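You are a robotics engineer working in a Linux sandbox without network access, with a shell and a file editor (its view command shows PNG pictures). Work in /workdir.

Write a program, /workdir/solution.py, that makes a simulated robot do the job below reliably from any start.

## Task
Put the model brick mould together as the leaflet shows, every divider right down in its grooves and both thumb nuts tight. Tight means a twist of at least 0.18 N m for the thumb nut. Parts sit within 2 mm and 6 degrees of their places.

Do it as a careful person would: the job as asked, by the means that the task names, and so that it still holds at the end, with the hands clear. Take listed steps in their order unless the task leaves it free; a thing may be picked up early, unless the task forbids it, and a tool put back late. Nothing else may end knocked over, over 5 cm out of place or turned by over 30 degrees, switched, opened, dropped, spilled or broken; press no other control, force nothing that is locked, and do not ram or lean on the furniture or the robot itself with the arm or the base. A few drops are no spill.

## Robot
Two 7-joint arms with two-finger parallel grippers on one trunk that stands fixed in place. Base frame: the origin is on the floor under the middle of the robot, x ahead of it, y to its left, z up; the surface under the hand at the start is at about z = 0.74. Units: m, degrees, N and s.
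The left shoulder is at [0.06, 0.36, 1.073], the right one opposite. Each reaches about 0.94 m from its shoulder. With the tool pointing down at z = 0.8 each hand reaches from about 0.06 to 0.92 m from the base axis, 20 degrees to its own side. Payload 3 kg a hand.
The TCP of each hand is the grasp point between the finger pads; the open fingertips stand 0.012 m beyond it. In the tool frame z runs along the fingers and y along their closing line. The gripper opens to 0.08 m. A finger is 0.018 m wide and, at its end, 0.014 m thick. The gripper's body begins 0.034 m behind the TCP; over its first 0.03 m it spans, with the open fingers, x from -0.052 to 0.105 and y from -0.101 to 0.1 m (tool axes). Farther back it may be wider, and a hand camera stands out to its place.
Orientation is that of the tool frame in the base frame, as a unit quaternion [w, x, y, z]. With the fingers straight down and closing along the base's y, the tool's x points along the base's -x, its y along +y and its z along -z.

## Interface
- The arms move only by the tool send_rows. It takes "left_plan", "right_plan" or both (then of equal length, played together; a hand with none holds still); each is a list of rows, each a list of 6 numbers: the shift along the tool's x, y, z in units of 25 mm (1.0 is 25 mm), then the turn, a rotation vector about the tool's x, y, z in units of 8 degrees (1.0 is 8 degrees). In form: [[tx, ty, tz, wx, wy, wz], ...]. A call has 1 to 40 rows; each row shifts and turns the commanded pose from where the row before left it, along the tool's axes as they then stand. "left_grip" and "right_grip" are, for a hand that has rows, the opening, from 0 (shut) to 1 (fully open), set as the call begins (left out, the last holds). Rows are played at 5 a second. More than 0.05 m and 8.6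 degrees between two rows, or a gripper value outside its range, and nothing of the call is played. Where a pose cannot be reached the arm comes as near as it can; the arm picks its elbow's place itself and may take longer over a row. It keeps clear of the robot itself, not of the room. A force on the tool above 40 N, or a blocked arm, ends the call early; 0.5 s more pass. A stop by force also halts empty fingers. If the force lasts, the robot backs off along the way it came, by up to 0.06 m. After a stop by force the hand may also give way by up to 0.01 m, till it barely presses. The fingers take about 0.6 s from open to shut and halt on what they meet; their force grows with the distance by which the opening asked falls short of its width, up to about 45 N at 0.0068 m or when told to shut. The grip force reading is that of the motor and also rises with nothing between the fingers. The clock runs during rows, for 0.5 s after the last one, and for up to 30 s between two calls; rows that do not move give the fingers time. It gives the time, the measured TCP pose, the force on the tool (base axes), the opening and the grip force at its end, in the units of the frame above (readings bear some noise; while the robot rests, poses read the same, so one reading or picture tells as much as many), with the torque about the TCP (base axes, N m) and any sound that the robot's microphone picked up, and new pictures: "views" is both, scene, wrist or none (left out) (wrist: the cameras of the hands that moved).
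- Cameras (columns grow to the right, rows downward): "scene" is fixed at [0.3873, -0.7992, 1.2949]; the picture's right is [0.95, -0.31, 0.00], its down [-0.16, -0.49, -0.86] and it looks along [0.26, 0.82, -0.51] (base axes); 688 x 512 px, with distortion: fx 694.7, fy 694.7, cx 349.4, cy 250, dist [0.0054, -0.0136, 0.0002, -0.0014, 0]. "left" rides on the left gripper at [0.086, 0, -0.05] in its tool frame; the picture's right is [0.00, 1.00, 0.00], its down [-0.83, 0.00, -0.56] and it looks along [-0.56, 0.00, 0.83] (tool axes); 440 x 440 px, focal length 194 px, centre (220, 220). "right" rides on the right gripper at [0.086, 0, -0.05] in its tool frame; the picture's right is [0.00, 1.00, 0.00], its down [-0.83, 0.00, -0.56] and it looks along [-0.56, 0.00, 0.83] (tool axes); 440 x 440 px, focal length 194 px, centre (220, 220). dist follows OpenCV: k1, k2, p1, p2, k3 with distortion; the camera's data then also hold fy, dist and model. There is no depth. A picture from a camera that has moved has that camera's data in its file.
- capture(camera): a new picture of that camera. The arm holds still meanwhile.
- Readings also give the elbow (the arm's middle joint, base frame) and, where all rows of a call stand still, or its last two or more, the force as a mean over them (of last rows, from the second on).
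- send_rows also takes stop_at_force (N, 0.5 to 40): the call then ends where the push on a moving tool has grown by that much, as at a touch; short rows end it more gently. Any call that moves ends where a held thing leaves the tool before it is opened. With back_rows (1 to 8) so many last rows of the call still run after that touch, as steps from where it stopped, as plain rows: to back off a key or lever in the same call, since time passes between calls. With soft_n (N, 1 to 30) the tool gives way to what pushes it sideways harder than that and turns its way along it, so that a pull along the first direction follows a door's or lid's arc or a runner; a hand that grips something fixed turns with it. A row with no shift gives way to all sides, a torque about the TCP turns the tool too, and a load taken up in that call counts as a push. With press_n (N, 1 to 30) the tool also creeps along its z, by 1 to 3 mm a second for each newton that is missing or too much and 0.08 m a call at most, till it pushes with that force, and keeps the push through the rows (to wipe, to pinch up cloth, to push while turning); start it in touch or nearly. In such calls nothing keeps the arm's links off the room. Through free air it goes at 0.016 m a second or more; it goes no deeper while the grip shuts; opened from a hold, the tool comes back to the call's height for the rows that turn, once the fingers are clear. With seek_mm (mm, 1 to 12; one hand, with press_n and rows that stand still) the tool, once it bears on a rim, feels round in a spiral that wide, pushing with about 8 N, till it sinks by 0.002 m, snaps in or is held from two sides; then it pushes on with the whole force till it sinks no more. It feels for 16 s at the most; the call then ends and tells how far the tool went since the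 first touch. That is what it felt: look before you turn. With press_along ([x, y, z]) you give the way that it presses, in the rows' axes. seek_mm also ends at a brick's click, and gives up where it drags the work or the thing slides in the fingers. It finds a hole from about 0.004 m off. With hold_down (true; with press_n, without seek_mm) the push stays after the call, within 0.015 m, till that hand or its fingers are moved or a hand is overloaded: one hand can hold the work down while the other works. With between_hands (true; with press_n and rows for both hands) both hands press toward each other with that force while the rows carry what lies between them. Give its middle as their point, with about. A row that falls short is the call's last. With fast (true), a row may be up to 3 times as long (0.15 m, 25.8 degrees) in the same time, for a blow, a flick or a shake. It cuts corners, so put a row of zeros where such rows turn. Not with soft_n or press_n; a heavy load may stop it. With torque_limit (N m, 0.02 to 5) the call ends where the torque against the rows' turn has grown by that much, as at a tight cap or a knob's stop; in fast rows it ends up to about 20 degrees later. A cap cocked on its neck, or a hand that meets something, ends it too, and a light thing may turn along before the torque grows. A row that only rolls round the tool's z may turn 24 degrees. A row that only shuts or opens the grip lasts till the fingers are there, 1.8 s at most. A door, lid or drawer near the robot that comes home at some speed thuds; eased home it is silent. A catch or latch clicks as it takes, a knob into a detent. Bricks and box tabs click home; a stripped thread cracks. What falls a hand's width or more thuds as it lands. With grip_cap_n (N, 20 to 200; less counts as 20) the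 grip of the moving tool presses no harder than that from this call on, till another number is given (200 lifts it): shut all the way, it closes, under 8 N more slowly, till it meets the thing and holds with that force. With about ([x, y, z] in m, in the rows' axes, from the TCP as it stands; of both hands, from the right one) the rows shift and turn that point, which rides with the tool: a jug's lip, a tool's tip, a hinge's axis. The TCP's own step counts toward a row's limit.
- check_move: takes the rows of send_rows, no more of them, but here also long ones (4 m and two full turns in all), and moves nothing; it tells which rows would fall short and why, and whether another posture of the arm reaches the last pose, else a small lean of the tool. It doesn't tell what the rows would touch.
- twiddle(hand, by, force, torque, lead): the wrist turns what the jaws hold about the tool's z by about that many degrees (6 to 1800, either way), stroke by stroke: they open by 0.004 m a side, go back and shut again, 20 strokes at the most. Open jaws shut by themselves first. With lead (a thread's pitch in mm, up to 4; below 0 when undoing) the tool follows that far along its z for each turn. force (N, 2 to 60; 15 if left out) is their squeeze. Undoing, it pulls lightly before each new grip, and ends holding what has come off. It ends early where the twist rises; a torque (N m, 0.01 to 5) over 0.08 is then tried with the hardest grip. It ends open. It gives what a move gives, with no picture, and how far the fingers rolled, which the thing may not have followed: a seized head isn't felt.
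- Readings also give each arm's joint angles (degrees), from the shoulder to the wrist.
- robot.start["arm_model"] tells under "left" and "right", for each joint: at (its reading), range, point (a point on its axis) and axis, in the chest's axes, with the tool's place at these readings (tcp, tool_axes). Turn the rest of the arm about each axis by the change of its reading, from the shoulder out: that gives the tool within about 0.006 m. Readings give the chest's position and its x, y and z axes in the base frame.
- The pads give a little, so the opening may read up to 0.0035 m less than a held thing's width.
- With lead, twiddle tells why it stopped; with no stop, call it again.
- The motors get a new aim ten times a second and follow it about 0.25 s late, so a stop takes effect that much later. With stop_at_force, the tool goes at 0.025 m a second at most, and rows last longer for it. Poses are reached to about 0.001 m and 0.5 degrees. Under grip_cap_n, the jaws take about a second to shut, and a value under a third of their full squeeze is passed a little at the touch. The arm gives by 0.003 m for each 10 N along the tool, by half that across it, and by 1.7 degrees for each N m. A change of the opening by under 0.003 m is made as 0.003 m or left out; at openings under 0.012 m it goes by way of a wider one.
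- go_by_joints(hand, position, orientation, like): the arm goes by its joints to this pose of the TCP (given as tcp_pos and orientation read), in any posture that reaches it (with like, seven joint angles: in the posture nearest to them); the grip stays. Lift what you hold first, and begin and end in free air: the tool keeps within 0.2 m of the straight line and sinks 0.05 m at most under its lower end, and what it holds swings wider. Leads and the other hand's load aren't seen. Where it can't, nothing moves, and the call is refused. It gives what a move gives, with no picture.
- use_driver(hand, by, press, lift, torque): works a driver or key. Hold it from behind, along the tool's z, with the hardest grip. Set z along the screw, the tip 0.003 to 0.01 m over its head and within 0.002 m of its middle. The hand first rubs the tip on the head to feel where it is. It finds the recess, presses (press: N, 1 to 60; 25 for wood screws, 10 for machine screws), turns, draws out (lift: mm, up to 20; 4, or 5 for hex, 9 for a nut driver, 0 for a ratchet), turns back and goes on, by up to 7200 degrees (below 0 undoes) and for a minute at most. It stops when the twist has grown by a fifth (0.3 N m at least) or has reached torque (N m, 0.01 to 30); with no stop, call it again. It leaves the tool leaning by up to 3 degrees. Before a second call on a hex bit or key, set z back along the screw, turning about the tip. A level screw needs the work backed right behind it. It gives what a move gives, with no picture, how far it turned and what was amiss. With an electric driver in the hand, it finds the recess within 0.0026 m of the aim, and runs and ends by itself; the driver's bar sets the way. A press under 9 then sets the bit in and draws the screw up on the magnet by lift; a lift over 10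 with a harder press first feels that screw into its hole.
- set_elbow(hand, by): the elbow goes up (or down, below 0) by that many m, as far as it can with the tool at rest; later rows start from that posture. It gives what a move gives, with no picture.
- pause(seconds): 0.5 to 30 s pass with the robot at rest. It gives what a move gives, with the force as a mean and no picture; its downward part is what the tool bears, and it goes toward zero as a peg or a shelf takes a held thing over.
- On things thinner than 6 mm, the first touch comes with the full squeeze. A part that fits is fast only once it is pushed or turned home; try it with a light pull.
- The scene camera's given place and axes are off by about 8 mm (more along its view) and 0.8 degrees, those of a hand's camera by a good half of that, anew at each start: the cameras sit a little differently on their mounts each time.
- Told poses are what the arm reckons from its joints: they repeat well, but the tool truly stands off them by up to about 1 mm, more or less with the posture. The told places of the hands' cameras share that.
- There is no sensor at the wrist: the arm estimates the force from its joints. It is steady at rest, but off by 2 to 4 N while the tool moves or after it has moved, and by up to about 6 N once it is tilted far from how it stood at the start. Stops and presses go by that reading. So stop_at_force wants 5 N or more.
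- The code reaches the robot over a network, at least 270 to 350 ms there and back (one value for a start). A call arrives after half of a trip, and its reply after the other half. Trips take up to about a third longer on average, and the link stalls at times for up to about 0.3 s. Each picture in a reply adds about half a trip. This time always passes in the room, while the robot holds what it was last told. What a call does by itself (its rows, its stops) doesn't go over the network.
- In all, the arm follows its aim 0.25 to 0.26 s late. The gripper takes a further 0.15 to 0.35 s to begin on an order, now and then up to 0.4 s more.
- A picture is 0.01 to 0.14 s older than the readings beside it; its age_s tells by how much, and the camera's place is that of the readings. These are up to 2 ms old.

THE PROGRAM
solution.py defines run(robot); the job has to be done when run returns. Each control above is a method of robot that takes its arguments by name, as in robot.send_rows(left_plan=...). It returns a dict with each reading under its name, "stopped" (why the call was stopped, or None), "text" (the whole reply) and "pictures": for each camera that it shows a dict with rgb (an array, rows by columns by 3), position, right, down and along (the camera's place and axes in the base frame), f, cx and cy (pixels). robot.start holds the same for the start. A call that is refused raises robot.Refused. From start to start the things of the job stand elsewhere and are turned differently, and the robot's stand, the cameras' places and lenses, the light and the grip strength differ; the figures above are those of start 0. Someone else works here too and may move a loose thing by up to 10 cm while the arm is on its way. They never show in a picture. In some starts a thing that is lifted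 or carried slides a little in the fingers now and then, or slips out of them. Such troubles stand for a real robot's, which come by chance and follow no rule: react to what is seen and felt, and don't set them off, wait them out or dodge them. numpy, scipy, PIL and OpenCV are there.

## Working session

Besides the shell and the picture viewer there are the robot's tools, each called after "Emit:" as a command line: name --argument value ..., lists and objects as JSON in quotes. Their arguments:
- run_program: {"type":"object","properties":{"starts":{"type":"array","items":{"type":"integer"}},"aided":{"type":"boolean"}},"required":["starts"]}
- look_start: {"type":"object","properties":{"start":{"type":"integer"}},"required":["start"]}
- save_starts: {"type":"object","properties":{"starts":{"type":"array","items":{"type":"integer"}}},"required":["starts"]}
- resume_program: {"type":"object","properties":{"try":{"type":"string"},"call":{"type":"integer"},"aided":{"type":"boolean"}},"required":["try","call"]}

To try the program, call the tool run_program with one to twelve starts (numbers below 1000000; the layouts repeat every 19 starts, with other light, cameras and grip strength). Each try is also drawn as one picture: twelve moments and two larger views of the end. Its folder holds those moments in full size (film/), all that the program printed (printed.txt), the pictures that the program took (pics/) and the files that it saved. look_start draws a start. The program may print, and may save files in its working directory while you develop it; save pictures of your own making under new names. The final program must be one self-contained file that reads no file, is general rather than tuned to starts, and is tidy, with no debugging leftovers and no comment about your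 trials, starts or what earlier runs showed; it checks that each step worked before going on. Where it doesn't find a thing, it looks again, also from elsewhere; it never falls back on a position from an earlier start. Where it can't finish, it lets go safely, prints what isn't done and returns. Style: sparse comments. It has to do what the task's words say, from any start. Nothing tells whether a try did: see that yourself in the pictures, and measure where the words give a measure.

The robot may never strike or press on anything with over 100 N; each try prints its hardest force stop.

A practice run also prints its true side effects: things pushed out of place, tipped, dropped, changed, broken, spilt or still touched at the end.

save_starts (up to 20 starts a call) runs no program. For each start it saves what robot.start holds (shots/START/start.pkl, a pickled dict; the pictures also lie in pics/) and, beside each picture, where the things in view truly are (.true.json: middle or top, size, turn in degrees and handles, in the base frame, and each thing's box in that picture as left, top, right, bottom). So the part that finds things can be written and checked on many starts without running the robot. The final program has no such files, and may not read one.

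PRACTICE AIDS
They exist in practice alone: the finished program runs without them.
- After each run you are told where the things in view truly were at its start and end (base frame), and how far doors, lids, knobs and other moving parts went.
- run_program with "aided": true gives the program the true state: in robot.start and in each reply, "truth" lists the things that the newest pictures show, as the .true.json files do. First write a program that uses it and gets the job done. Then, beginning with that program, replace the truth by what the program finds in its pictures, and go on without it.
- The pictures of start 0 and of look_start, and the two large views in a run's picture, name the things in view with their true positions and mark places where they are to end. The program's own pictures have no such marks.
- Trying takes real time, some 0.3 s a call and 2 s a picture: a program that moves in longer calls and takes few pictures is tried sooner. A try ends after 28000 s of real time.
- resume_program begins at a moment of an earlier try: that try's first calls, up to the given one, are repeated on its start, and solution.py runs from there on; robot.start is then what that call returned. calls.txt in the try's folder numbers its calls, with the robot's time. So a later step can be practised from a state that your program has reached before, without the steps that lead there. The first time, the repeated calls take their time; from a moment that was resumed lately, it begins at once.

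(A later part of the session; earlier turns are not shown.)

View /workdir/m1.png

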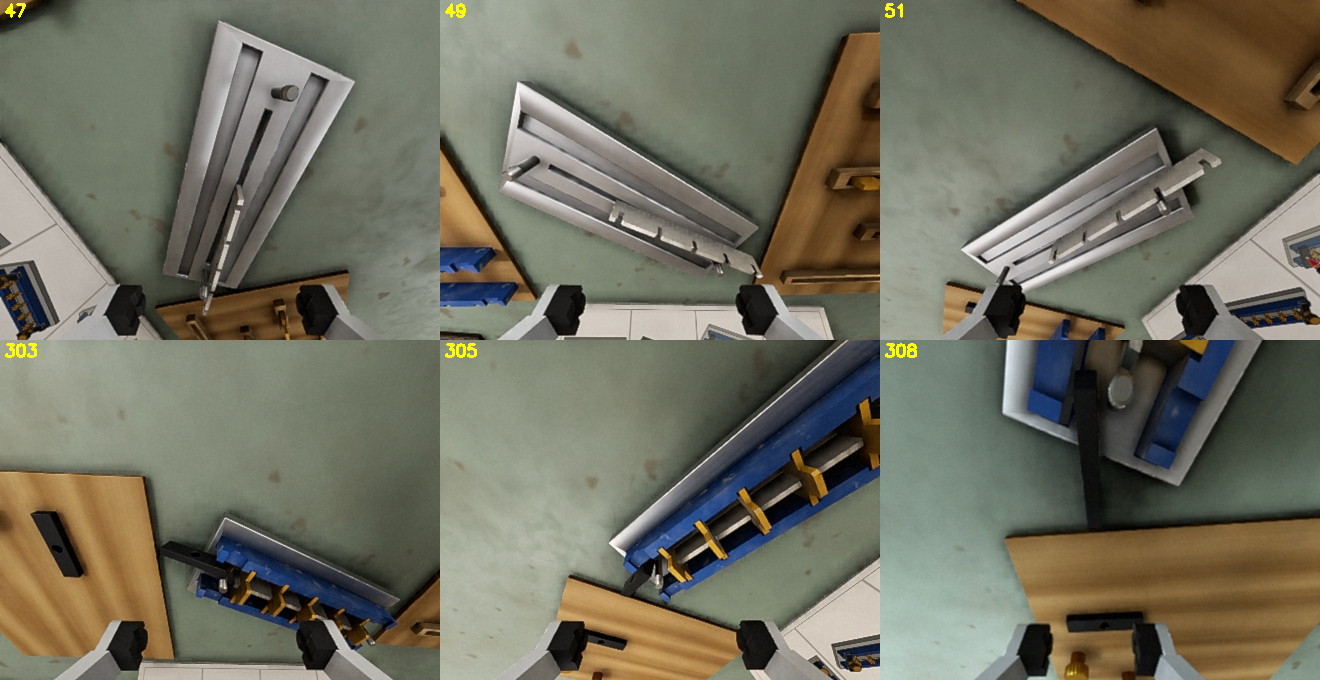

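```bash
cd /workdir; wc -l src/*.py; cat src/e_arm.py
```

```text
   63 src/a_geo.py
  222 src/b_shape.py
  299 src/c_view.py
  270 src/d_find.py
  144 src/e_arm.py
  171 src/f_plan.py
  580 src/g_job.py
 1749 total


# ---------------------------------------------------------------- arms

ROW = np.array([25, 25, 25, 8, 8, 8.0])


class Setback(Exception):
    """A step didn't work; the job looks again and goes on."""


class Arm:
    """Rows count from the pose last commanded, so the arm keeps that pose as `aim`.

    `load` is the part in the fingers, with its pose in the hand's frame.
    """

    def __init__(self, robot, name):
        self.robot, self.name = robot, name
        self.side = 1 if name == 'left' else -1
        self.shoulder = np.array([60.0, 360 * self.side, 1073])
        self.home = shift(590, 480 * self.side, 930) @ DOWN
        self.mount, self.skew, self.bias, self.table_colour = MOUNT, np.zeros(6), 0.0, None
        self.load = self.grasp = None
        self.read(robot.start)
        self.aim, self.rest, self.rest_joints = self.pose, shift(520, 350 * self.side, 1020) @ DOWN, self.joints

    def read(self, reply):
        w, *xyz = reply[self.name + '_orientation']
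        place = np.array(reply[self.name + '_tcp_pos']) * 1000 - [0, 0, self.bias]
        self.pose = frame(Rotation.from_quat([*xyz, w]).as_matrix(), place)
        self.gap = reply[self.name + '_finger_gap'] * 1000
        self.reply, self.joints = reply, np.array(reply[self.name + '_joint angles'])
        return reply

    def holds(self, width):
        return max(width - 3.6, 1.5) < self.gap < width + 2 and self.reply[self.name + '_grip_force'] > 5

    def middle_yaw(self, T):
        d = T[:3, 3] - 207 * T[:3, 2] - self.shoulder
        return np.degrees(np.arctan2(d[1], d[0])) - 45 * self.side

    def posture(self, T):
        """Place, yaw within the wrist's range, and lean about the yawed x and y."""
        up = T @ DOWN
        axis = np.cross([0, 0, 1], up[:3, 2])
        lean = axis / max(norm(axis), 1e-9) * slant(up)
        middle = self.middle_yaw(T)
        yaw = middle + wrap(heading(twist(np.r_[0, 0, 0, -lean]) @ up) - middle)
        return np.r_[T[:3, 3], yaw, apply(turn('z', -yaw), lean)[:2]]

    def slack(self, T):
        """How many mm of reach are left at this pose; negative beyond the wrist's range, too."""
        d = T[:3, 3] - 207 * T[:3, 2] - self.shoulder
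        a = d @ T[:3, 2]
        wrist = 155 - abs(self.posture(T)[3] - self.middle_yaw(T))
        return min(719.4 - np.hypot(a, norm(d - a * T[:3, 2]) - 88), 2 * wrist, 260 + self.side * T[1, 3])

    def route(self, start, *goals, step=40):
        poses = [start]
        for goal in goals:
            a, b = self.posture(poses[-1]), self.posture(goal)
            n = int(max(1, np.ceil(norm((b - a)[:3]) / step), np.ceil((abs(b - a)[3] + norm((b - a)[4:])) / 8)))
            poses += [upright(*q[:4]) @ twist(np.r_[0, 0, 0, q[4:], 0]) @ DOWN for q in np.linspace(a, b, n + 1)[1:]]
        return poses[1:]

    def rows(self, poses):
        return {self.name + '_plan': [(untwist(inv(a) @ b) / ROW).tolist() for a, b in zip([self.aim] + poses, poses)]}

    def can_follow(self, poses):
        poses = poses[::-1][::-(-len(poses) // 40)][::-1]
        reply = self.robot.check_move(**self.rows(poses))
        note('check', self.name, reply['text'][:150].replace('\n', '|'))  # dbg
        return not any('fall short' in key for key in reply)

    def wound_up(self):
        return abs(self.joints[[0, 2, 4]]).max() > 90 or self.joints[5] < -5

    def unwind(self):
        """Takes the arm back to its first posture, high over its own side of the table."""
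        self.go(frame(self.aim[:3, :3], [*self.aim[:2, 3], 1000]), frame(self.aim[:3, :3], self.rest[:3, 3]))
        place = (self.rest[:3, 3] + [0, 0, self.bias]) / 1000
        note('unwind', self.name, self.joints, self.posture(self.pose))  # dbg
        self.read(self.robot.go_by_joints(hand=self.name, position=place.tolist(), orientation=[0, 0, 1, 0],
                                          like=self.rest_joints.tolist()))
        note('  unwound', self.joints, self.posture(self.pose), self.reply['stopped'])  # dbg
        self.aim = self.pose

    def play(self, poses, grip=None, **options):
        """Sends the hand through these poses. True if it got there."""
        if grip is not None:
            options[self.name + '_grip'] = float(np.clip(grip / 80, 0, 1))
        for i in range(0, len(poses), 40):
            part = poses[i:i + 40]
            reply = self.read(self.robot.send_rows(**self.rows(part), **options))
            astray = reply['stopped'] or 'press_n' in options or norm(untwist(inv(self.pose) @ part[-1])) > 8
            self.aim = self.pose if astray else part[-1]
            if astray: note('  stop', self.name, reply['time'], (self.pose - part[-1])[:3, 3], reply[self.name + '_ft_force'], self.gap, str(reply['stopped'])[:90], 'press' * ('press_n' in options))  # dbg
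            if self.load and not self.holds(self.grasp.width):
                raise Setback(f'the {self.load.shape.name} slipped out of the fingers')
            if astray:
                return False
        return True

    def go(self, *goals, step=40, **options):
        poses = self.route(self.aim, *goals, step=step)
        return self.play(poses + poses[-1:], **options)

    def move(self, *goals, **options):
        if not self.go(*goals, **options):
            raise Setback(f'the {self.name} hand did not get there')

    def feel(self, goal, step=1.5, force=7):
        """Goes slowly and ends at a touch. Gives the way that was left."""
        self.go(goal, step=step, stop_at_force=force)
        return norm((self.pose - goal)[:3, 3])

    def grip(self, opening):
        return self.play([self.aim] * 3, grip=opening)

    def shut(self, width):
        """Closes on a part, the last of the way from rest. A stop by force halts the fingers, hence the second order."""
        if 18 < width + 4 < self.gap - 4:
            self.grip(width + 4)
        if not self.grip(0):
            self.grip(0)
        return self.holds(width)

    def let_go(self, opening):
        self.load = None
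        self.grip(opening)

    def look(self, free=True):
        view = View(self, self.robot.capture(camera=self.name)['pictures'][self.name])
        view.tag, view.truth = self.robot.count, self.robot.truth  # dbg
        if free:
            self.aim = view.tool
        return view


def viewpoint(target, yaw, distance, pitch=0.0):
    """The hand pose whose camera looks at the target from that distance."""
    camera = upright(*target, yaw) @ DOWN @ turn('y', pitch) @ frame(MOUNT[:3, :3])
    return camera @ shift(z=-distance) @ inv(MOUNT)
```

```bash
cd /workdir; sed -n 1,420p src/g_job.py
```

```text
# ---------------------------------------------------------------- the job

CENTRE = np.array([680.0, 40, 750])
BENCH = np.array([470.0, 30, TABLE])
PLATE_Z = TABLE + 2
TORQUE = 0.3
LEAD = 1.25


class Job:
    def __init__(self, robot):
        self.robot = robot
        self.arms = [Arm(robot, 'right'), Arm(robot, 'left')]
        self.plate = self.leaflet = None
        self.fixed = [(DESK, shift(z=TABLE))]
        self.loose, self.built = [], []
        self.todo = list(SEATS)
        self.last_seen = None

    def mould(self):
        return [(shape, self.plate @ T) for shape, T in [(PLATE, np.eye(4)), *self.built]] if self.plate is not None else []

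    def things(self, but=None):
        return self.fixed + self.mould() + [t for t in self.loose if t is not but]

    def seats(self, shape):
        return [T for s, T in self.todo if s is shape]

    def known(self, shape):
        return [t for t in self.loose if t.shape is shape]

    def other(self, arm):
        return self.arms[arm is self.arms[0]]

    # ---- moving about

    def aloft(self, arm, hand):
        """The nearest pose at which hand and load clear everything on the table."""
        bodies = hand_at(hand, 80) + ([(arm.load.shape, hand @ arm.load.pose)] if arm.load else [])
        X = np.concatenate([apply(T, corners(b)) for s, T in bodies for b in s.boxes])
        ceiling = max([TABLE + 57] + [apply(T, s.corners)[:, 2].max() for s, T in self.things() if s is not LEAFLET]) + 15
        move = shift(z=max(0, ceiling - X[:, 2].min()))
        if self.leaflet is not None:
            move[0, 3] = -max(0, apply(inv(self.leaflet) @ move, X)[:, 0].max() + 12) / self.leaflet[0, 0]
        return move @ hand

    def path(self, arm, start, goal):
        up = self.aloft(arm, start)
        over = [self.aloft(arm, T) for T in arm.route(up, self.aloft(arm, goal), step=28 if arm.load else 40)]
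        return arm.route(start, up, step=20) + arm.route(up, *over, step=48) + arm.route(over[-1], goal, goal, step=20)

    def travel(self, arm, goal, grip=None):
        if arm.wound_up() and not arm.can_follow(self.path(arm, arm.aim, goal)):
            arm.unwind()
        if not arm.play(self.path(arm, arm.aim, goal), grip=grip):
            raise Setback(f'the {arm.name} hand did not get there')

    def park(self, arm):
        if norm((arm.aim - arm.home)[:3, 3]) > 20:
            self.travel(arm, arm.home)

    def look_from(self, arm, hand, grip=None):
        """Takes a picture from as near this pose as the arm gets."""
        self.park(self.other(arm))
        excess = wrap(arm.posture(hand)[3] - arm.middle_yaw(hand))
        hand = shift(*hand[:3, 3]) @ turn('z', np.clip(excess, -140, 140) - excess) @ frame(hand[:3, :3])
        hand = self.aloft(arm, hand)
        for _ in range(60):
            if arm.slack(hand) < 12:
                hand = shift(*(5 * (arm.shoulder - hand[:3, 3]) / norm((arm.shoulder - hand[:3, 3])[:2]))[:2]) @ hand
        self.travel(arm, hand, grip)
        return arm.look()

    def survey(self, arm, centre, distance):
        yaws = sorted((-75, 0, 75), key=lambda yaw: abs(yaw - arm.posture(arm.aim)[3]))
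        yaws = [yaws[0], 0, -yaws[0]] if yaws[0] else [75, 0, -75]
        return [self.look_from(arm, viewpoint([*centre[:2], TABLE + 10], yaw, distance), None if arm.load else 80) for yaw in yaws]

    # ---- finding things

    def fit_mould(self, views, pose, doubt, others=()):
        pose = upright(*pose[:2, 3], PLATE_Z, heading(pose))
        return align(views, [(PLATE, np.eye(4)), *self.built], pose, [*self.loose, *others], pose,
                     [doubt, doubt, 0.7, 0.1, 0.1, doubt / 2.5], (12, 5) if doubt > 2 else (5,))

    def register(self, view, doubt, others=()):
        """Corrects the picture's pose so that the mould appears where it is believed to be."""
        fit = self.fit_mould([view], self.plate, doubt, others)
        view.drift = inv(view.tool) @ self.plate @ inv(fit.pose) @ view.hand
        return fit.quality > 0.12

    def find_mould(self, arm):
        """Looks for the plate afresh, from further off."""
        for shift_by, yaw in ((0, 0), (-60, 40), (60, -40)):
            view = self.look_from(arm, viewpoint(CENTRE + [0, shift_by, 0], yaw, 330))
            score, pose = find_slab([view], PLATE, 'mould', CENTRE, 300)
            fit = max((self.fit_mould([view], pose @ T, 4) for T in (np.eye(4), HALF)), key=lambda f: f.evidence)
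            note('mould', fit.pose[:3, 3], heading(fit.pose), score, fit.quality)  # dbg
            if score > 0.5 and fit.quality > 0.1:
                self.plate = fit.pose
                return
        raise Setback('the mould plate is not to be seen')

    def set_up(self, arm):
        """Learns how this hand's camera sits, from the fingers and the plate. Gives the wide picture."""
        for attempt in range(4):
            arm.mount = MOUNT
            wide = self.look_from(arm, viewpoint(CENTRE + [0, 50 * (-1) ** attempt * (attempt > 1), 0], 0, 330), 80)
            arm.table_colour = np.log(np.median(wide.smooth[:120], (0, 1)) + 4)
            rough_mount(wide)
            score, plate = find_slab([wide], PLATE, 'grey', CENTRE, 300)
            if score < 0.5:
                continue
            self.plate = plate = self.fit_mould([wide], plate, 4).pose
            s = -arm.side
            views = [self.look_from(arm, viewpoint(plate[:3, 3] + [x, s * y, 16], s * yaw, distance, pitch), gap)
                     for x, y, yaw, distance, pitch, gap in ((-20, 0, 0, 190, 0, 80), (-20, -40, -45, 190, -10, 40),
                                                             (0, -40, 30, 160, -25, 80), (0, -40, 90, 170, -25, 80))]
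            match_readings([wide, *views])
            self.plate = self.fit_mould([wide], plate, 4).pose
            for view in views:
                self.register(view, 5)
            plate = calibrate(views, self.plate)
            arm.bias += plate[2, 3] - PLATE_Z
            arm.aim = views[-1].tool
            fits = [self.fit_mould([view], plate, 0.5) for view in views]
            note('setup', arm.name, score, plate[:3, 3], heading(plate), untwist(inv(MOUNT) @ arm.mount), arm.skew, np.array([f.quality for f in fits]))  # dbg
            if min(f.quality for f in fits) > 0.1:
                self.plate = fits[0].pose
                return wide
        raise Setback('the mould plate is not to be seen')

    def collect(self, views, shapes, centre, radius, tidy=False):
        """Adds the missing parts of these shapes that the pictures show to the loose ones."""
        for tint in dict.fromkeys(shape.tint for shape in shapes):
            kinds = [shape for shape in PARTS if shape.tint == tint and self.seats(shape)]
            missing = sum(len(self.seats(s)) - len(self.known(s)) for s in kinds)
            if missing > 0:
                self.loose += find_parts(views, kinds, centre, radius, self.things(), missing, tidy)

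    def confirm(self, views, centre, radius):
        """Forgets the loose parts about the centre that the pictures no longer show in their places."""
        for part in [t for t in self.loose if norm((t.middle - centre)[:2]) < radius]:
            others = self.things(part)
            quality = refine(views, *part, others, 2, lies_level(*part, others)).quality
            note('  confirm', part.shape.name, part.middle, quality)  # dbg
            if quality < 0.25:
                self.loose.remove(part)

    def explore(self):
        pictures, boards = [], []
        for arm in self.arms:
            self.park(self.other(arm))
            wide = self.set_up(arm)
            pictures.append(wide)
            self.leaflet = find_leaflet(pictures, self.plate)[1]
            near = self.plate[:3, 3] + [0, 285 * arm.side, 0]
            near[0] = 710
            views = self.survey(arm, near, 270)
            pictures += views
            score, board = find_slab(views, BOARD, 'wood', near, 200)
            fit = align(views, [(BOARD, np.eye(4))], board, [], board, [3, 3, 0.3, 0.05, 0.05, 1.5])
            note('board', score, fit.pose[:3, 3], heading(fit.pose), fit.quality)  # dbg
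            if score > 0.5:
                self.fixed.append((BOARD, upright(*fit.pose[:2, 3], TABLE, heading(fit.pose))))
            boards.append((views, fit.pose[:3, 3]))
        self.leaflet = find_leaflet(pictures, self.plate)[1]
        self.fixed.append((LEAFLET, self.leaflet))
        note('leaflet', self.leaflet[:3, 3], heading(self.leaflet))  # dbg
        for views, centre in boards[::-1]:
            self.collect(views, PARTS[1:] + PARTS[:1], centre, 170, True)
        self.fixed += [(HOLDERS[t.shape], t.pose) for t in self.loose if in_holder(*t)]

    def search(self, shape, enough):
        """Looks round the table, beginning where the part was last, till enough of its kind are known."""
        x, y = self.plate[:2, 3]
        places = [(self.last_seen, 210)] * (self.last_seen is not None)
        places += [(T[:3, 3], 270) for s, T in self.fixed if s is BOARD][::-1 if shape in HOLDERS else 1]
        places += [(self.plate[:3, 3], 240)] + [(np.array([480, y + dy, 0]), 270) for dy in (0, -280, 280)]
        places += [(np.array([700, y + dy, 0]), 270) for dy in (-480, 480)]
        for centre, distance in places:
            if len(self.known(shape)) >= enough:
                break
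            note('search', shape.name, centre)  # dbg
            arm = self.arms[int(centre[1] > 20)]
            views = self.survey(arm, centre, distance)
            self.confirm(views, centre, 0.6 * distance)
            self.collect(views, [shape, *PARTS], centre, 0.7 * distance)
            if shape is SPINE and not self.known(SPINE) and norm((centre - self.plate[:3, 3])[:2]) < 70:
                self.plate = self.fit_mould(views, self.plate, 4).pose
                pose = spine_on_plate(views, self.plate, self.things())
                self.loose += [Thing(SPINE, pose)] * (pose is not None)
        self.last_seen = None

    def lose(self, part, why):
        self.loose.remove(part)
        self.last_seen = part.middle
        raise Setback(f'the {part.shape.name} {why}')

    # ---- handling

    def pick(self, arm, part, grasp):
        shape, others = part.shape, self.things(part)
        level = lies_level(shape, part.pose, others)
        hand = part.pose @ grasp.reach
        above = upright(*hand[:3, 3] + [0, 0, 60], arm.posture(hand)[3]) @ DOWN @ shift(-62)
        views = [self.look_from(arm, above, max(grasp.opening, 40))]
        first = refine(views, shape, part.pose, others, 3.5 if level else 2, level)
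        note('pick', shape.name, arm.name, views[0].tag, level, 'q %.2f' % first.quality, offset(shape, part.pose, first.pose), 'hand', arm.posture(hand), 'open', grasp.opening, grasp.hold[:3, 3])  # dbg
        if first.quality < 0.12:
            self.lose(part, 'is not where it was')
        self.travel(arm, first.pose @ grasp.reach @ shift(z=-28), grasp.opening)
        views.append(arm.look())
        second = refine(views[1:], shape, first.pose, others, 2, level)
        both = refine(views, shape, first.pose, others, 1.5, level)
        note('  near', 'q %.2f %.2f' % (second.quality, both.quality), offset(shape, first.pose, second.pose), offset(shape, first.pose, both.pose))  # dbg
        if second.quality < 0.15 or apart(shape, first.pose, second.pose) > 4:
            self.lose(part, 'has been moved')
        rival = better_reading(views, shape, both, others, level)
        if rival is not None:
            part.pose = rival
            raise Setback(f'the {shape.name} lies the other way round')
        moved, part.pose = apart(shape, part.pose, both.pose), both.pose
        hand = part.pose @ grasp.reach
        if moved > 4 and (clearance(hand_at(hand, grasp.opening), others) < 0.3 or arm.slack(hand) < 2):
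            raise Setback(f'the {shape.name} needs another grasp')
        arm.move(hand @ shift(z=-22), step=10)
        left = arm.feel(hand @ shift(z=-4 * grasp.thin), 3)
        if grasp.thin and left < 4:
            left = arm.feel(shift(z=-1) @ hand, 0.8)
        held = left < 4 and arm.shut(grasp.width)
        note('  shut', arm.pose[2, 3] - hand[2, 3], arm.gap)  # dbg
        if not held:
            arm.grip(grasp.opening)
            self.lose(part, 'was missed')
        self.loose.remove(part)
        arm.load, arm.grasp = Thing(shape, inv(grasp.hold)), grasp

    def drag(self, part):
        plan = best_drag(self.arms, part, self.things(part))
        if plan is None:
            self.lose(part, 'is out of reach')
        arm, hand, way = plan
        self.park(self.other(arm))
        self.travel(arm, shift(z=22) @ hand, 0)
        left = arm.feel(shift(z=-4) @ hand)
        note('drag', part.shape.name, arm.name, arm.posture(hand), way[:3, 3], 'left %.1f' % left)  # dbg
        arm.go(way @ arm.aim, step=3, press_n=7, press_along=(-arm.aim[2, :3]).tolist())
        arm.move(shift(z=25) @ arm.aim, step=6)
        part.pose = way @ part.pose
        self.lose(part, 'had to be pulled into the open')

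    def measure_load(self, arm, view):
        """Finds how the part sits in the fingers, where it may have slid or swung."""
        shape, view.load = arm.load.shape, []
        pose = view.hand @ inv(arm.grasp.hold)
        pivot = view.hand @ shift(z=6) @ turn('y', np.degrees(np.arctan2(-view.hand[2, 0], -view.hand[2, 2])))
        sideways = 0.4 + arm.grasp.thin + 2 * (not arm.grasp.fitting)
        sigmas = [sideways, 0.3, 2.2, 0.5, 1.8, 0.1 if shape is NUT else 0.8], [sideways + 0.3, 0.6, 4, 2, 12, 2]
        fit = align([view], [(shape, np.eye(4))], pose, self.mould(), pivot, sigmas[0])
        note('  load', view.tag, untwist(inv(pivot) @ fit.pose @ inv(pose) @ pivot), 'q %.2f' % fit.quality)  # dbg
        if fit.quality < 0.35:
            swung = align([view], [(shape, np.eye(4))], pose, self.mould(), pivot, sigmas[1])
            note('  swung', view.tag, untwist(inv(pivot) @ swung.pose @ inv(pose) @ pivot), 'q %.2f' % swung.quality)  # dbg
            if swung.quality > max(fit.quality + 0.15, 0.3):
                fit, arm.grasp = swung, arm.grasp._replace(hold=inv(swung.pose) @ view.hand)
        arm.load.pose = inv(view.hand) @ fit.pose
        view.load = [tuple(arm.load)]

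    def measure_both(self, arm, views):
        """Fits the load and the mould in the same picture, so that the camera's errors cancel."""
        dump(self, 'both', arm, views)  # dbg
        self.measure_load(arm, views[-1])
        fit = self.fit_mould(views, self.plate, 2.5)
        note('  plate', untwist(inv(self.plate) @ fit.pose), 'q %.2f' % fit.quality, *versus(views[-1], fit.pose, arm.load.shape, views[-1].hand @ arm.load.pose))  # dbg
        if fit.quality > 0.12:
            self.plate = fit.pose
        return fit.quality > 0.12

    def put_down(self, arm):
        """Sets the load on the free table in front, where both hands reach it."""
        shape = arm.load.shape
        self.travel(arm, self.aloft(arm, arm.aim))
        self.measure_load(arm, arm.look())
        held, options = arm.load.pose, []
        for rest, yaw, dx, dy in itertools.product(shape.rests, range(0, 360, 30), (0, -40, 40), range(-180, 181, 60)):
            pose = shift(*BENCH + [dx, dy, 0]) @ turn('z', yaw) @ rest @ shift(*-shape.middle)
            pose = shift(z=TABLE - apply(pose, shape.corners)[:, 2].min()) @ pose
            hand = pose @ inv(held)
            if slant(hand @ DOWN) < 50:
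                options.append((strain(arm, hand) + slant(hand @ DOWN) + 0.1 * (abs(dx) + abs(dy)) + 15 * abs(pose[0, 0]), pose))
        around = self.things()[1:]
        pose = next((pose for _, pose in sorted(options, key=lambda o: o[0]) if clearance(
            [(shape, pose), *hand_at(pose @ inv(held), 80)], around, 20) >= 20), None)
        if pose is None:
            raise Setback('there is no room to put a part down')
        hand = pose @ inv(held)
        self.travel(arm, shift(z=14) @ hand)
        left = arm.feel(shift(z=-6) @ hand)
        note('down', shape.name, pose[:3, 3], slant(pose), arm.posture(hand), 'left %.1f' % left)  # dbg
        arm.let_go(min(80, arm.grasp.width + 16))
        self.loose.append(Thing(shape, pose))
        arm.move(arm.aim @ shift(z=-30), step=10)

    def best_take(self, giver, shape, grasp, tried=()):
        return best_take(self.other(giver), shape, grasp, self.plate, self.seats(shape), self.mould(), tried)

    def plan_meeting(self, giver):
        """The other hand's grasp and the part's pose for a hand-over that both arms can follow."""
        taker, given, tried = self.other(giver), inv(giver.load.pose), []
        for _ in range(4):
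            taken = self.best_take(giver, giver.load.shape, giver.grasp, tried)[1]
            if taken is None:
                break
            tried.append(taken.hold)
            for pose in meetings(giver, taker, given, taken.hold, BENCH + [30, 0, 130])[:12]:
                hands = ((giver, given, (0, -130)), (taker, taken.hold, (-150, 0)))
                pose = shift(z=max((self.aloft(arm, pose @ T) - pose @ T)[2, 3] for arm, T, _ in hands)) @ pose
                if all(arm.can_follow(arm.route(arm.aim, *(pose @ T @ shift(z=z) for z in way), step=400))
                       for arm, T, way in hands):
                    return taken, pose
        raise Setback('the hands cannot meet')

    def hand_over(self, giver):
        taker, shape = self.other(giver), giver.load.shape
        aside = frame(giver.aim[:3, :3], BENCH + [30, 270 * giver.side, 0])
        self.travel(giver, self.aloft(giver, aside))
        for arm in self.arms:
            if arm.wound_up():
                arm.unwind()
        self.measure_load(giver, giver.look())
        taken, pose = self.plan_meeting(giver)
        given = inv(giver.load.pose)
        note('meet', giver.posture(pose @ given), taker.posture(pose @ taken.hold), taken.hold[:3, 3])  # dbg
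        self.travel(giver, pose @ given)
        view = giver.look()
        self.measure_load(giver, view)
        pose = view.hand @ giver.load.pose
        fingers, views = hand_at(view.hand, giver.gap), []
        self.travel(taker, pose @ taken.hold @ shift(z=-150), taken.opening)
        for back in (70, 26):
            taker.move(pose @ taken.hold @ shift(z=-back), step=20)
            views.append(taker.look())
            fit = align(views, [(shape, np.eye(4))], pose, fingers, pose @ shift(*shape.middle), [2.5] * 3 + [1.5] * 3)
            note('  take', views[-1].tag, offset(shape, pose, fit.pose), 'q %.2f' % fit.quality)  # dbg
            if fit.quality < 0.15:
                raise Setback(f'the {shape.name} is not seen in the other hand')
            pose = fit.pose
        taker.move(pose @ taken.hold @ shift(z=-20), step=10)
        held = taker.feel(pose @ taken.hold, 3) < 4 and taker.shut(taken.width)
        note('  taken', taker.gap, taker.reply[taker.name + '_ft_force'])  # dbg
        if not held:
            taker.grip(taken.opening)
            raise Setback(f'the {shape.name} was missed in the other hand')
        giver.let_go(min(80, giver.grasp.width + 12))
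        taker.load, taker.grasp = Thing(shape, inv(taken.hold)), taken
        giver.move(giver.aim @ shift(z=-30), step=8)
        giver.move(giver.aim @ shift(z=-100))
        self.park(giver)

    def insert(self, arm):
        """Lowers the load into an open seat. Gives that seat, or None if the arm reaches none."""
        shape = arm.load.shape
        self.park(self.other(arm))

        def goal(height):
            return shift(z=height) @ self.plate @ place @ inv(arm.load.pose)

        for attempt in range(4):
            options = seatings(arm, shape, arm.grasp.hold, self.plate, self.seats(shape))
            if not options:
                return None
            _, seat, place = options[0]
            over = self.aloft(arm, goal(shape.entry + 15))
            self.travel(arm, max((over @ shift(x) for x in (25, 12, 0)), key=lambda T: min(arm.slack(T), 8)))
            views = [arm.look()]
            if not self.measure_both(arm, views):
                self.find_mould(arm)
                continue
            arm.move(self.aloft(arm, goal(0)), goal(shape.entry + 4), step=12)
            if not self.measure_both(arm, [*views, arm.look()]):
                continue
            arm.move(goal(shape.entry + 2), step=3)
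            arm.feel(goal(-2), force=12)
            for sway in (1.8, 3.2, None):
                view = arm.look(False)
                self.measure_both(arm, [view])
                error = apply(inv(self.plate) @ view.hand @ arm.load.pose, shape.middle) - apply(place, shape.middle)
                note('  depth', error, 'F', arm.reply[arm.name + '_ft_force'])  # dbg
                if error[2] < (8.3 if shape is NUT else 1.4 if sway else 5) and norm(error[:2]) < 3:
                    return seat
                if sway:
                    self.wiggle(arm, sway)
            arm.move(shift(z=shape.entry + 6 - error[2]) @ arm.aim, step=4)
            self.find_mould(arm)
        raise Setback(f'the {shape.name} does not go in')

    def wiggle(self, arm, sway):
        """Presses lightly while working the part to and fro along the plate."""
        across = 0.3 + 0.3 * sway
        angle = np.degrees(0.8 / arm.load.shape.lever[2])
        centre = upright(*(arm.aim @ arm.load.pose)[:3, 3], heading(self.plate))
        poses = [centre @ upright(sway * np.sin(a), across * np.sin(5 * a), 0, angle * np.sin(3 * a)) @ inv(centre) @ arm.aim
                 for a in np.linspace(0, 2 * np.pi, 40)]
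        arm.play(poses, press_n=9, press_along=(-arm.aim[2, :3]).tolist())

    def right_spine(self):
        """The spine may lean in its groove until a divider holds it; a fingertip's edge nudges it upright."""
        seat, unseen = SEATS[0][1], 0
        for _ in range(6):
            hands = [(arm, self.plate @ T @ shift(15, 0, 75) @ DOWN) for arm in self.arms for T in (np.eye(4), HALF)]
            arm, hand = min(hands, key=lambda h: strain(*h) + norm((h[0].aim - h[1])[:3, 3]) / 20)
            pose = self.judge([self.look_from(arm, hand, 80)], SPINE, seat)
            if pose is None or apart(SPINE, self.plate @ seat, pose, foot=True) > 6:
                unseen += 1
                if unseen == 3:
                    self.built = [(s, T) for s, T in self.built if s is not SPINE]
                    self.todo.insert(0, SEATS[0])
```

```bash
cd /workdir; sed -n 420,600p src/g_job.py; cat src/f_plan.py
```

```text
                    self.todo.insert(0, SEATS[0])
                    self.last_seen = self.plate[:3, 3]
                    raise Setback('the spine has left its groove')
                self.find_mould(arm)
                continue
            top = apply(inv(self.plate) @ pose, [0, 0, 29])
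            if abs(top[1]) < 2.5:
                return
            side, away = np.sign(top[1]), np.sign(self.plate[0, 1])
            face = 3 / np.tan(np.radians(35 if side != away else 55))
            edge = self.plate @ shift(19, side * (abs(top[1]) + 2.5 + face), top[2] - 3)
            tips = [edge @ turn('x', 35 * away) @ DOWN @ shift(0, 54 * away, -12) @ T for T in (np.eye(4), HALF)]
            arm, tip = min(itertools.product(self.arms, tips), key=lambda h: strain(*h))
            note('nudge', arm.name, top, arm.posture(tip))  # dbg
            self.look_from(arm, shift(z=25) @ tip, 80)
            across = shift(*self.plate[:3, 1] * -side * abs(top[1]))
            arm.move(shift(z=4) @ tip, step=10)
            arm.go(tip, across @ tip, shift(z=6) @ across @ tip, step=1, stop_at_force=12)
        raise Setback('the spine does not stand upright')

    def tighten(self, arm, seat):
        """Runs the nut down. The hand creeps as it works, so it is set level with the head again and again."""
        height = (self.plate @ seat @ arm.grasp.hold)[2, 3] + 1.5
        for _ in range(10):
            reply = arm.read(self.robot.twiddle(hand=arm.name, by=1800, lead=LEAD, torque=TORQUE))
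            arm.aim = arm.pose
            note('  twiddle', reply['time'], reply.get('fingers rolled'), reply['stopped'], arm.pose[:3, 3])  # dbg
            if 'torque' in str(reply['stopped']):
                return True
            arm.go(upright(*arm.pose[:2, 3], height, arm.posture(arm.pose)[3]) @ DOWN, step=2)
        return False

    def judge(self, views, shape, seat):
        """Pose of the part at a seat as the pictures show it against the mould, or None if it isn't there."""
        dump(self, 'judge', views[0].arm, views, shape, seat)  # dbg
        if not all([self.register(view, 2.5, [(shape, self.plate @ seat)] * (shape is not SPINE)) for view in views]):
            return None
        pose, rest = self.plate @ seat, [(s, T) for s, T in self.mould() if not (s is shape is SPINE)]
        sigma = np.r_[0.7, 0.7, 2.5, np.minimum(np.degrees(2 / shape.lever[:2]), 3), np.degrees(0.7 / shape.lever[2])]
        starts = [pose @ shift(z=2) @ turn('x', lean) @ shift(z=-2) for lean in ((0, -12, 12) if shape is SPINE else (0,))]
        fits = [align(views, [(shape, np.eye(4))], T, rest, T @ shift(*shape.middle), sigma) for T in starts]
        fit = max(fits, key=lambda f: f.evidence)
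        note('judge', shape.name, views[0].tag, offset(shape, pose, fit.pose), 'apart %.1f q' % apart(shape, pose, fit.pose), [round(float(f.quality), 2) for f in fits], *versus(views[-1], self.plate, shape, fit.pose))  # dbg
        rival = better_reading(views, shape, fit, rest) if shape.long and len(views) > 1 else None
        return rival if rival is not None else fit.pose if fit.quality > 0.1 else None

    def inspect(self, arm, shape, seat):
        """Judges the seat from where the hand is and from the side; twice, as the plate may have slid."""
        for _ in range(2):
            yaw, target = arm.posture(arm.aim)[3], apply(self.plate @ seat, shape.middle)
            yaw += 80 if yaw < arm.middle_yaw(arm.aim) else -80
            views = [arm.look(), self.look_from(arm, viewpoint(target, yaw, 130, -10), 80)]
            fit = self.fit_mould(views, self.plate, 4, [(shape, self.plate @ seat)])
            if fit.quality > 0.12:
                self.plate = fit.pose
                pose = self.judge(views, shape, seat)
                if pose is not None:
                    return pose
            self.find_mould(arm)
            self.look_from(arm, viewpoint(apply(self.plate @ seat, shape.middle), 0, 130, -10))
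        self.last_seen = (self.plate @ seat)[:3, 3]
        raise Setback(f'the {shape.name} is not in its seat')

    def finish(self, arm, seat):
        """Lets go of the part in its seat, tightens it if it is a nut, and checks that it sits right."""
        shape, hand = arm.load.shape, arm.aim
        opening = widest(hand, arm.grasp.width, self.mould(), (5, 3, 1.75))[0]
        tight = True
        if shape is NUT:
            if slant(hand @ DOWN) > 1.5:
                arm.let_go(opening)
                arm.move(upright(*(self.plate @ seat)[:2, 3], hand[2, 3], arm.posture(hand)[3]) @ DOWN, step=2)
            arm.load = None
            tight = self.tighten(arm, seat)
        arm.let_go(opening)
        arm.move(arm.aim @ shift(z=-28), step=7)
        pose = self.inspect(arm, shape, seat)
        if apart(shape, self.plate @ seat, pose, foot=shape is SPINE) > 2.2 or not tight:
            self.loose.append(Thing(shape, pose))
            raise Setback(f'the {shape.name} is not right down')
        self.todo = [(s, T) for s, T in self.todo if T is not seat]
        self.built.append((shape, seat))

    def advance(self, shape):
        """Fits one part of this kind, or brings it a step nearer to that."""
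        seats = self.seats(shape)
        if shape in (RAIL, DIVIDER) and not any(s is DIVIDER for s, _ in self.built):
            self.right_spine()
        self.search(shape, len(seats) if self.last_seen is not None else 1)
        parts = self.known(shape)
        if not parts:
            raise Setback(f'a {shape.name} is not to be found')
        part = min(parts, key=lambda t: norm(t.middle - self.plate[:3, 3]))
        others = self.things(part)
        direct, passed = best_pick(self.arms, part, others, self.plate, seats), None
        stands = shape not in HOLDERS and any(slant(part.pose @ twin) < 20 for twin in shape.twins)
        if not direct and not stands and (shape is NUT or part.middle[0] < BENCH[0] + 60):
            passed = best_pick(self.arms, part, others, extra=lambda arm, grasp: self.best_take(arm, shape, grasp)[0])
        plan = direct or passed or best_pick(self.arms, part, others)
        if not plan:
            return self.drag(part)
        arm, grasp = plan
        note('==', shape.name, arm.name, 'direct' if direct else 'pass' if passed else 'stage', arm.reply['time'])  # dbg
        threaded = [T for T in seats if shape is NUT and apart(NUT, self.plate @ T @ shift(z=4), part.pose) < 8]
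        self.pick(arm, part, grasp)
        if threaded:
            return self.finish(arm, threaded[0])
        arm.move(shift(z=18) @ arm.aim, step=6)
        if passed:
            self.hand_over(arm)
            arm = self.other(arm)
        seat = self.insert(arm) if direct or passed else None
        if seat is None:
            self.put_down(arm)
        else:
            self.finish(arm, seat)

    def recover(self):
        """Gets both hands empty and clear."""
        for arm in sorted(self.arms, key=lambda a: a.load is not None):
            if arm.load and not arm.holds(arm.grasp.width):
                self.last_seen, arm.load = arm.pose[:3, 3], None
            if slant(arm.aim @ DOWN) > 35 and not arm.load:
                arm.go(arm.aim @ shift(z=-100), step=15)
                self.park(arm)
            if arm.load:
                self.put_down(arm)

    def build(self):
        self.explore()
        tries = collections.Counter()
        while self.todo:
            shape = self.todo[0][0]
            tries[len(self.todo)] += 1
            if tries[len(self.todo)] > 12:
                raise Setback(f'the {shape.name} could not be fitted')
            try:
                self.recover()
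                self.advance(shape)
            except (Setback, self.robot.Refused) as setback:
                note('!!', setback)  # dbg
                print(setback)


def run(robot):
    robot = Recorder(robot)  # dbg
    job = Job(robot)
    job = hook(job)  # dbg
    try:
        job.build()
    except (Setback, robot.Refused) as trouble:
        print('Giving up:', trouble)
    for step in (job.recover, *(functools.partial(job.park, arm) for arm in job.arms)):
        try:
            step()
        except (Setback, robot.Refused) as trouble:
            print(trouble)
    if job.todo:
        print('Not done:', ', '.join(shape.name for shape, _ in job.todo))
    else:
        print('The mould is together and both nuts are tight.')


# ---------------------------------------------------------------- choosing grasps

# `hold` is the hand's pose in the part's frame once shut; `reach` the one it comes in, maybe rolled.
Grasp = collections.namedtuple('Grasp', 'cost hold reach width opening thin fitting')
Contact = collections.namedtuple('Contact', 'cost frame width deepest fitting')


@functools.cache
def contacts(shape):
    """All ways of pinching a part, as hand frames with their origin at the contact."""
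    found, axes = {}, np.eye(3)
    for k, (axis, width, deepest, points) in enumerate(shape.pinches):
        y, z = axes[axis], axes[1] if axis == 2 else -axes[2]
        for twin, point, angle, side in itertools.product(shape.twins, points, range(-180, 180, 15), (0, 180)):
            T = twin @ frame(np.c_[np.cross(y, z), y, z], point) @ turn('y', angle) @ turn('z', side)
            fitting = k == 0 and abs(angle) <= (0 if shape is NUT else 30)
            slope = 0 if shape is NUT and axis == 2 else abs((angle + 45) % 90 - 45)
            cost, key = 0.5 * slope + 0.15 * abs(point[0]) + 3 * (not fitting), tuple(T.round(3).flat)
            if fitting or key not in found:
                found[key] = Contact(cost, T, width, deepest, fitting)
    return list(found.values())


def strain(arm, hand):
    """How awkward a pose is for an arm; infinite out of reach."""
    slack = arm.slack(hand)
    if slack < 3:
        return np.inf
    return 0.8 * max(0, 20 - slack) + 0.1 * slant(hand @ DOWN) + 0.02 * abs(arm.posture(hand)[3] - arm.middle_yaw(hand))


def widest(hand, width, others, margins):
    """The widest of these openings that leaves the fingers room, and that room."""
    best = (-np.inf, 0)
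    for margin in margins:
        opening = min(width + 2 * margin, 80)
        room = clearance(hand_at(hand, opening), others, 2.5)
        if room > best[0] + 0.3:
            best = room, opening
        if room >= 2.5:
            break
    return best[::-1]


def make_grasp(contact, roll, part, others, seated=None):
    """The deepest grasp at this contact for which there is room, at the seat too if one is given."""
    shape, width = part.shape, contact.width
    back = -contact.frame[:3, 2]
    above = min((shape.bounds[int(b > 0), k] - contact.frame[k, 3]) / b for k, b in enumerate(back) if abs(b) > 0.01)
    for deep in [contact.deepest] + [d for d in (4.6, 3.2, 2.2, 1.3, 0.3, -0.7) if d < contact.deepest]:
        bite = deep + above - width / 2 * np.sin(np.radians(abs(roll)))
        reach, hold = (contact.frame @ turn('x', r) @ shift(z=deep - 12) for r in (roll, 0))
        if bite < 2.3:
            break
        if min(clearance(hand_at(part.pose @ reach, width + 4), others, 1),
               clearance(hand_at(hold, width + 4), [(shape, np.eye(4))], 1)) < 0.45:
            continue
        if seated and clearance(hand_at(seated[0] @ hold, width + 3.5), seated[1], 1) < 0.8:
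            continue
        opening, room = widest(part.pose @ reach, width, others, (8, 5, 3, 2))
        leaflet = clearance(hand_at(part.pose @ reach, opening)[:1], others)
        cost = 25 / bite + 2 * (2.5 - room) + 12 / (opening - width) + 2 * (10 - leaflet)
        return Grasp(cost, hold, reach, width, opening, bite < 5, contact.fitting)


def approaches(arms, part, fitting):
    """Cost, arm, contact and roll of each way in which a hand reaches the part from above."""
    found = []
    for contact in contacts(part.shape):
        if contact.fitting < fitting or (part.pose @ contact.frame)[2, 2] > -0.6:
            continue
        for arm, roll in itertools.product(arms, (0,) if in_holder(*part) else (0, -6, 6, -11, 11, -15, 15)):
            cost = contact.cost + abs(roll) + strain(arm, part.pose @ contact.frame @ turn('x', roll) @ shift(z=-6))
            if cost < np.inf:
                found.append((cost, arm, contact, roll))
    return sorted(found, key=lambda f: f[0])


def seatings(arm, shape, hold, plate, seats):
    """Cost, seat and the part's pose on the plate for each seat that the arm reaches with this hold."""
    options = [(strain(arm, plate @ seat @ twin @ hold), seat, seat @ twin)
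               for seat in seats for twin in shape.twins if (twin @ hold)[2, 2] < -0.8]
    return sorted((o for o in options if o[0] < np.inf), key=lambda o: o[0])


def best_pick(arms, part, others, plate=None, seats=None, extra=None):
    """The best (arm, grasp): one that can fit the part if seats are given. `extra` adds to a grasp's cost."""
    best, least = None, np.inf
    for cost, arm, contact, roll in approaches(arms, part, seats is not None):
        if cost + 3 > least:
            break
        seated = None
        if seats is not None:
            options = seatings(arm, part.shape, contact.frame @ shift(z=-6), plate, seats)
            if not options or cost + options[0][0] + 3 > least:
                continue
            cost, seated = cost + options[0][0], (plate @ options[0][2], others)
        grasp = make_grasp(contact, roll, part, others, seated)
        if grasp and cost + grasp.cost < least:
            cost += grasp.cost + (extra(arm, grasp) if extra else 0)
            if cost < least:
                best, least = (arm, grasp), cost
    return best


def best_drag(arms, part, others):
    """Arm, pose and shift with which the shut fingertips pull a part out into the open, or None."""
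    shape, X = part.shape, apply(part.pose, part.shape.points)
    tall = [(s, T) for s, T in others if s not in (DESK, BOARD)]
    least = min(clearance([(shape, shift(z=1.5) @ part.pose)], others), 0) - 0.5
    ways = []
    for angle in range(0, 360, 15):
        for length in range(10, 101, 10):
            way = shift(*apply(turn('z', angle), [length, 0, 0]))
            moved, x = [(shape, shift(z=1.5) @ way @ part.pose)], apply(way, part.middle)[0]
            if clearance(moved, others) < least or x < 400:
                break
            ways.append((clearance(moved, tall, 60) + 0.1 * min(length, 50) - 0.03 * length - 0.1 * max(x - 650, 0), way))
    touches = []
    for offset in (0, -0.25, 0.25):
        for spot in apply(part.pose, shape.middle + offset * np.diag(shape.bounds[1] - shape.bounds[0])):
            under = X[norm((X - spot)[:, :2], axis=1) < 9]
            for arm, yaw, lean in itertools.product(arms, range(0, 360, 30), (0, -25, 25)) if len(under) else ():
                hand = upright(*spot[:2], under[:, 2].max(), yaw) @ DOWN @ turn('y', lean) @ shift(9 * np.sign(lean), 0, -12)
                touches.append((strain(arm, hand) + 20 * abs(offset), arm, hand))
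    touches = [t[1:] for t in sorted(touches, key=lambda t: t[0]) if t[0] < np.inf and clearance(hand_at(t[2], 0), others, 2) > 1.5]
    for _, way in sorted(ways, key=lambda w: -w[0])[:40]:
        for arm, hand in touches[:60]:
            path = [shift(*way[:3, 3] * k / 4) @ hand for k in (4, 3, 2, 1)]
            if arm.slack(path[0]) > 3 and all(clearance(hand_at(T, 0), others, 2) > 1.5 for T in path):
                return arm, hand, way


def best_take(taker, shape, given, plate, seats, mould, tried=()):
    """Cost and grasp with which a second hand takes a part over so as to fit it, or to stand it up."""
    best, giver = (np.inf, None), hand_at(given.hold, given.width + 12)
    for contact in sorted((c for c in contacts(shape) if c.fitting), key=lambda c: c.cost):
        hold = contact.frame @ shift(z=contact.deepest - 12 - 9 * norm(contact.frame[:2, 2]))
        if contact.cost > best[0] or hold[:3, 2] @ given.hold[:3, 2] > 0.3 or any(np.allclose(hold, T) for T in tried):
            continue
        options = [o for o in seatings(taker, shape, hold, plate, seats)[:1]
                   if clearance(hand_at(plate @ o[2] @ hold, contact.width + 3.5), mould, 1) > 0.8]
        cost = contact.cost + (options[0][0] if options else np.inf if shape in HOLDERS else 25)
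        if cost < best[0]:
            opening = min(contact.width + 14, 80)
            hands = [hand_at(hold @ shift(z=-back), opening) for back in (0, 20, 45)]
            palms = min(clearance(hands[0][:1], giver, 25), clearance(hands[0], giver[:1], 25))
            cost += 0.6 * (25 - palms)
            if palms > 7 and cost < best[0] and all(clearance(h, giver, 3) > 2 for h in hands):
                best = cost, Grasp(cost, hold, hold, contact.width, opening, False, True)
    return best


def meetings(giver, taker, given, taken, place):
    """Poses of the part in the air at which both hands can hold it, the easiest first."""
    z1, z2 = given[:3, 2], taken[:3, 2]
    across = (z1 - z2) / norm(z1 - z2)
    down = z1 + z2 if norm(z1 + z2) > 0.2 else np.cross(across, given[:3, 0])
    down = down / norm(down)
    base = frame(np.c_[[giver.side, 0, 0], [0, -giver.side, 0], [0, 0, -1]] @ np.c_[np.cross(across, down), across, down].T)
    base = base @ shift(*-(given[:3, 3] + taken[:3, 3]) / 2)
    options = []
    for yaw, tip, swing in itertools.product((0, -25, 25, -50, 50), (0, -15, 15), range(-180, 180, 20)):
        pose = shift(*place) @ turn('z', yaw) @ turn('x', tip) @ turn('y', swing) @ base
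        hands = ((giver, pose @ given), (taker, pose @ taken))
        if all(slant(T @ DOWN) < 96 and arm.slack(T) > 25 for arm, T in hands):
            options.append((sum(strain(arm, T) + 0.3 * max(0, 90 - arm.slack(T)) for arm, T in hands)
                            + 0.1 * (abs(yaw) + abs(tip)), pose))
    return [pose for _, pose in sorted(options, key=lambda o: o[0])]
```

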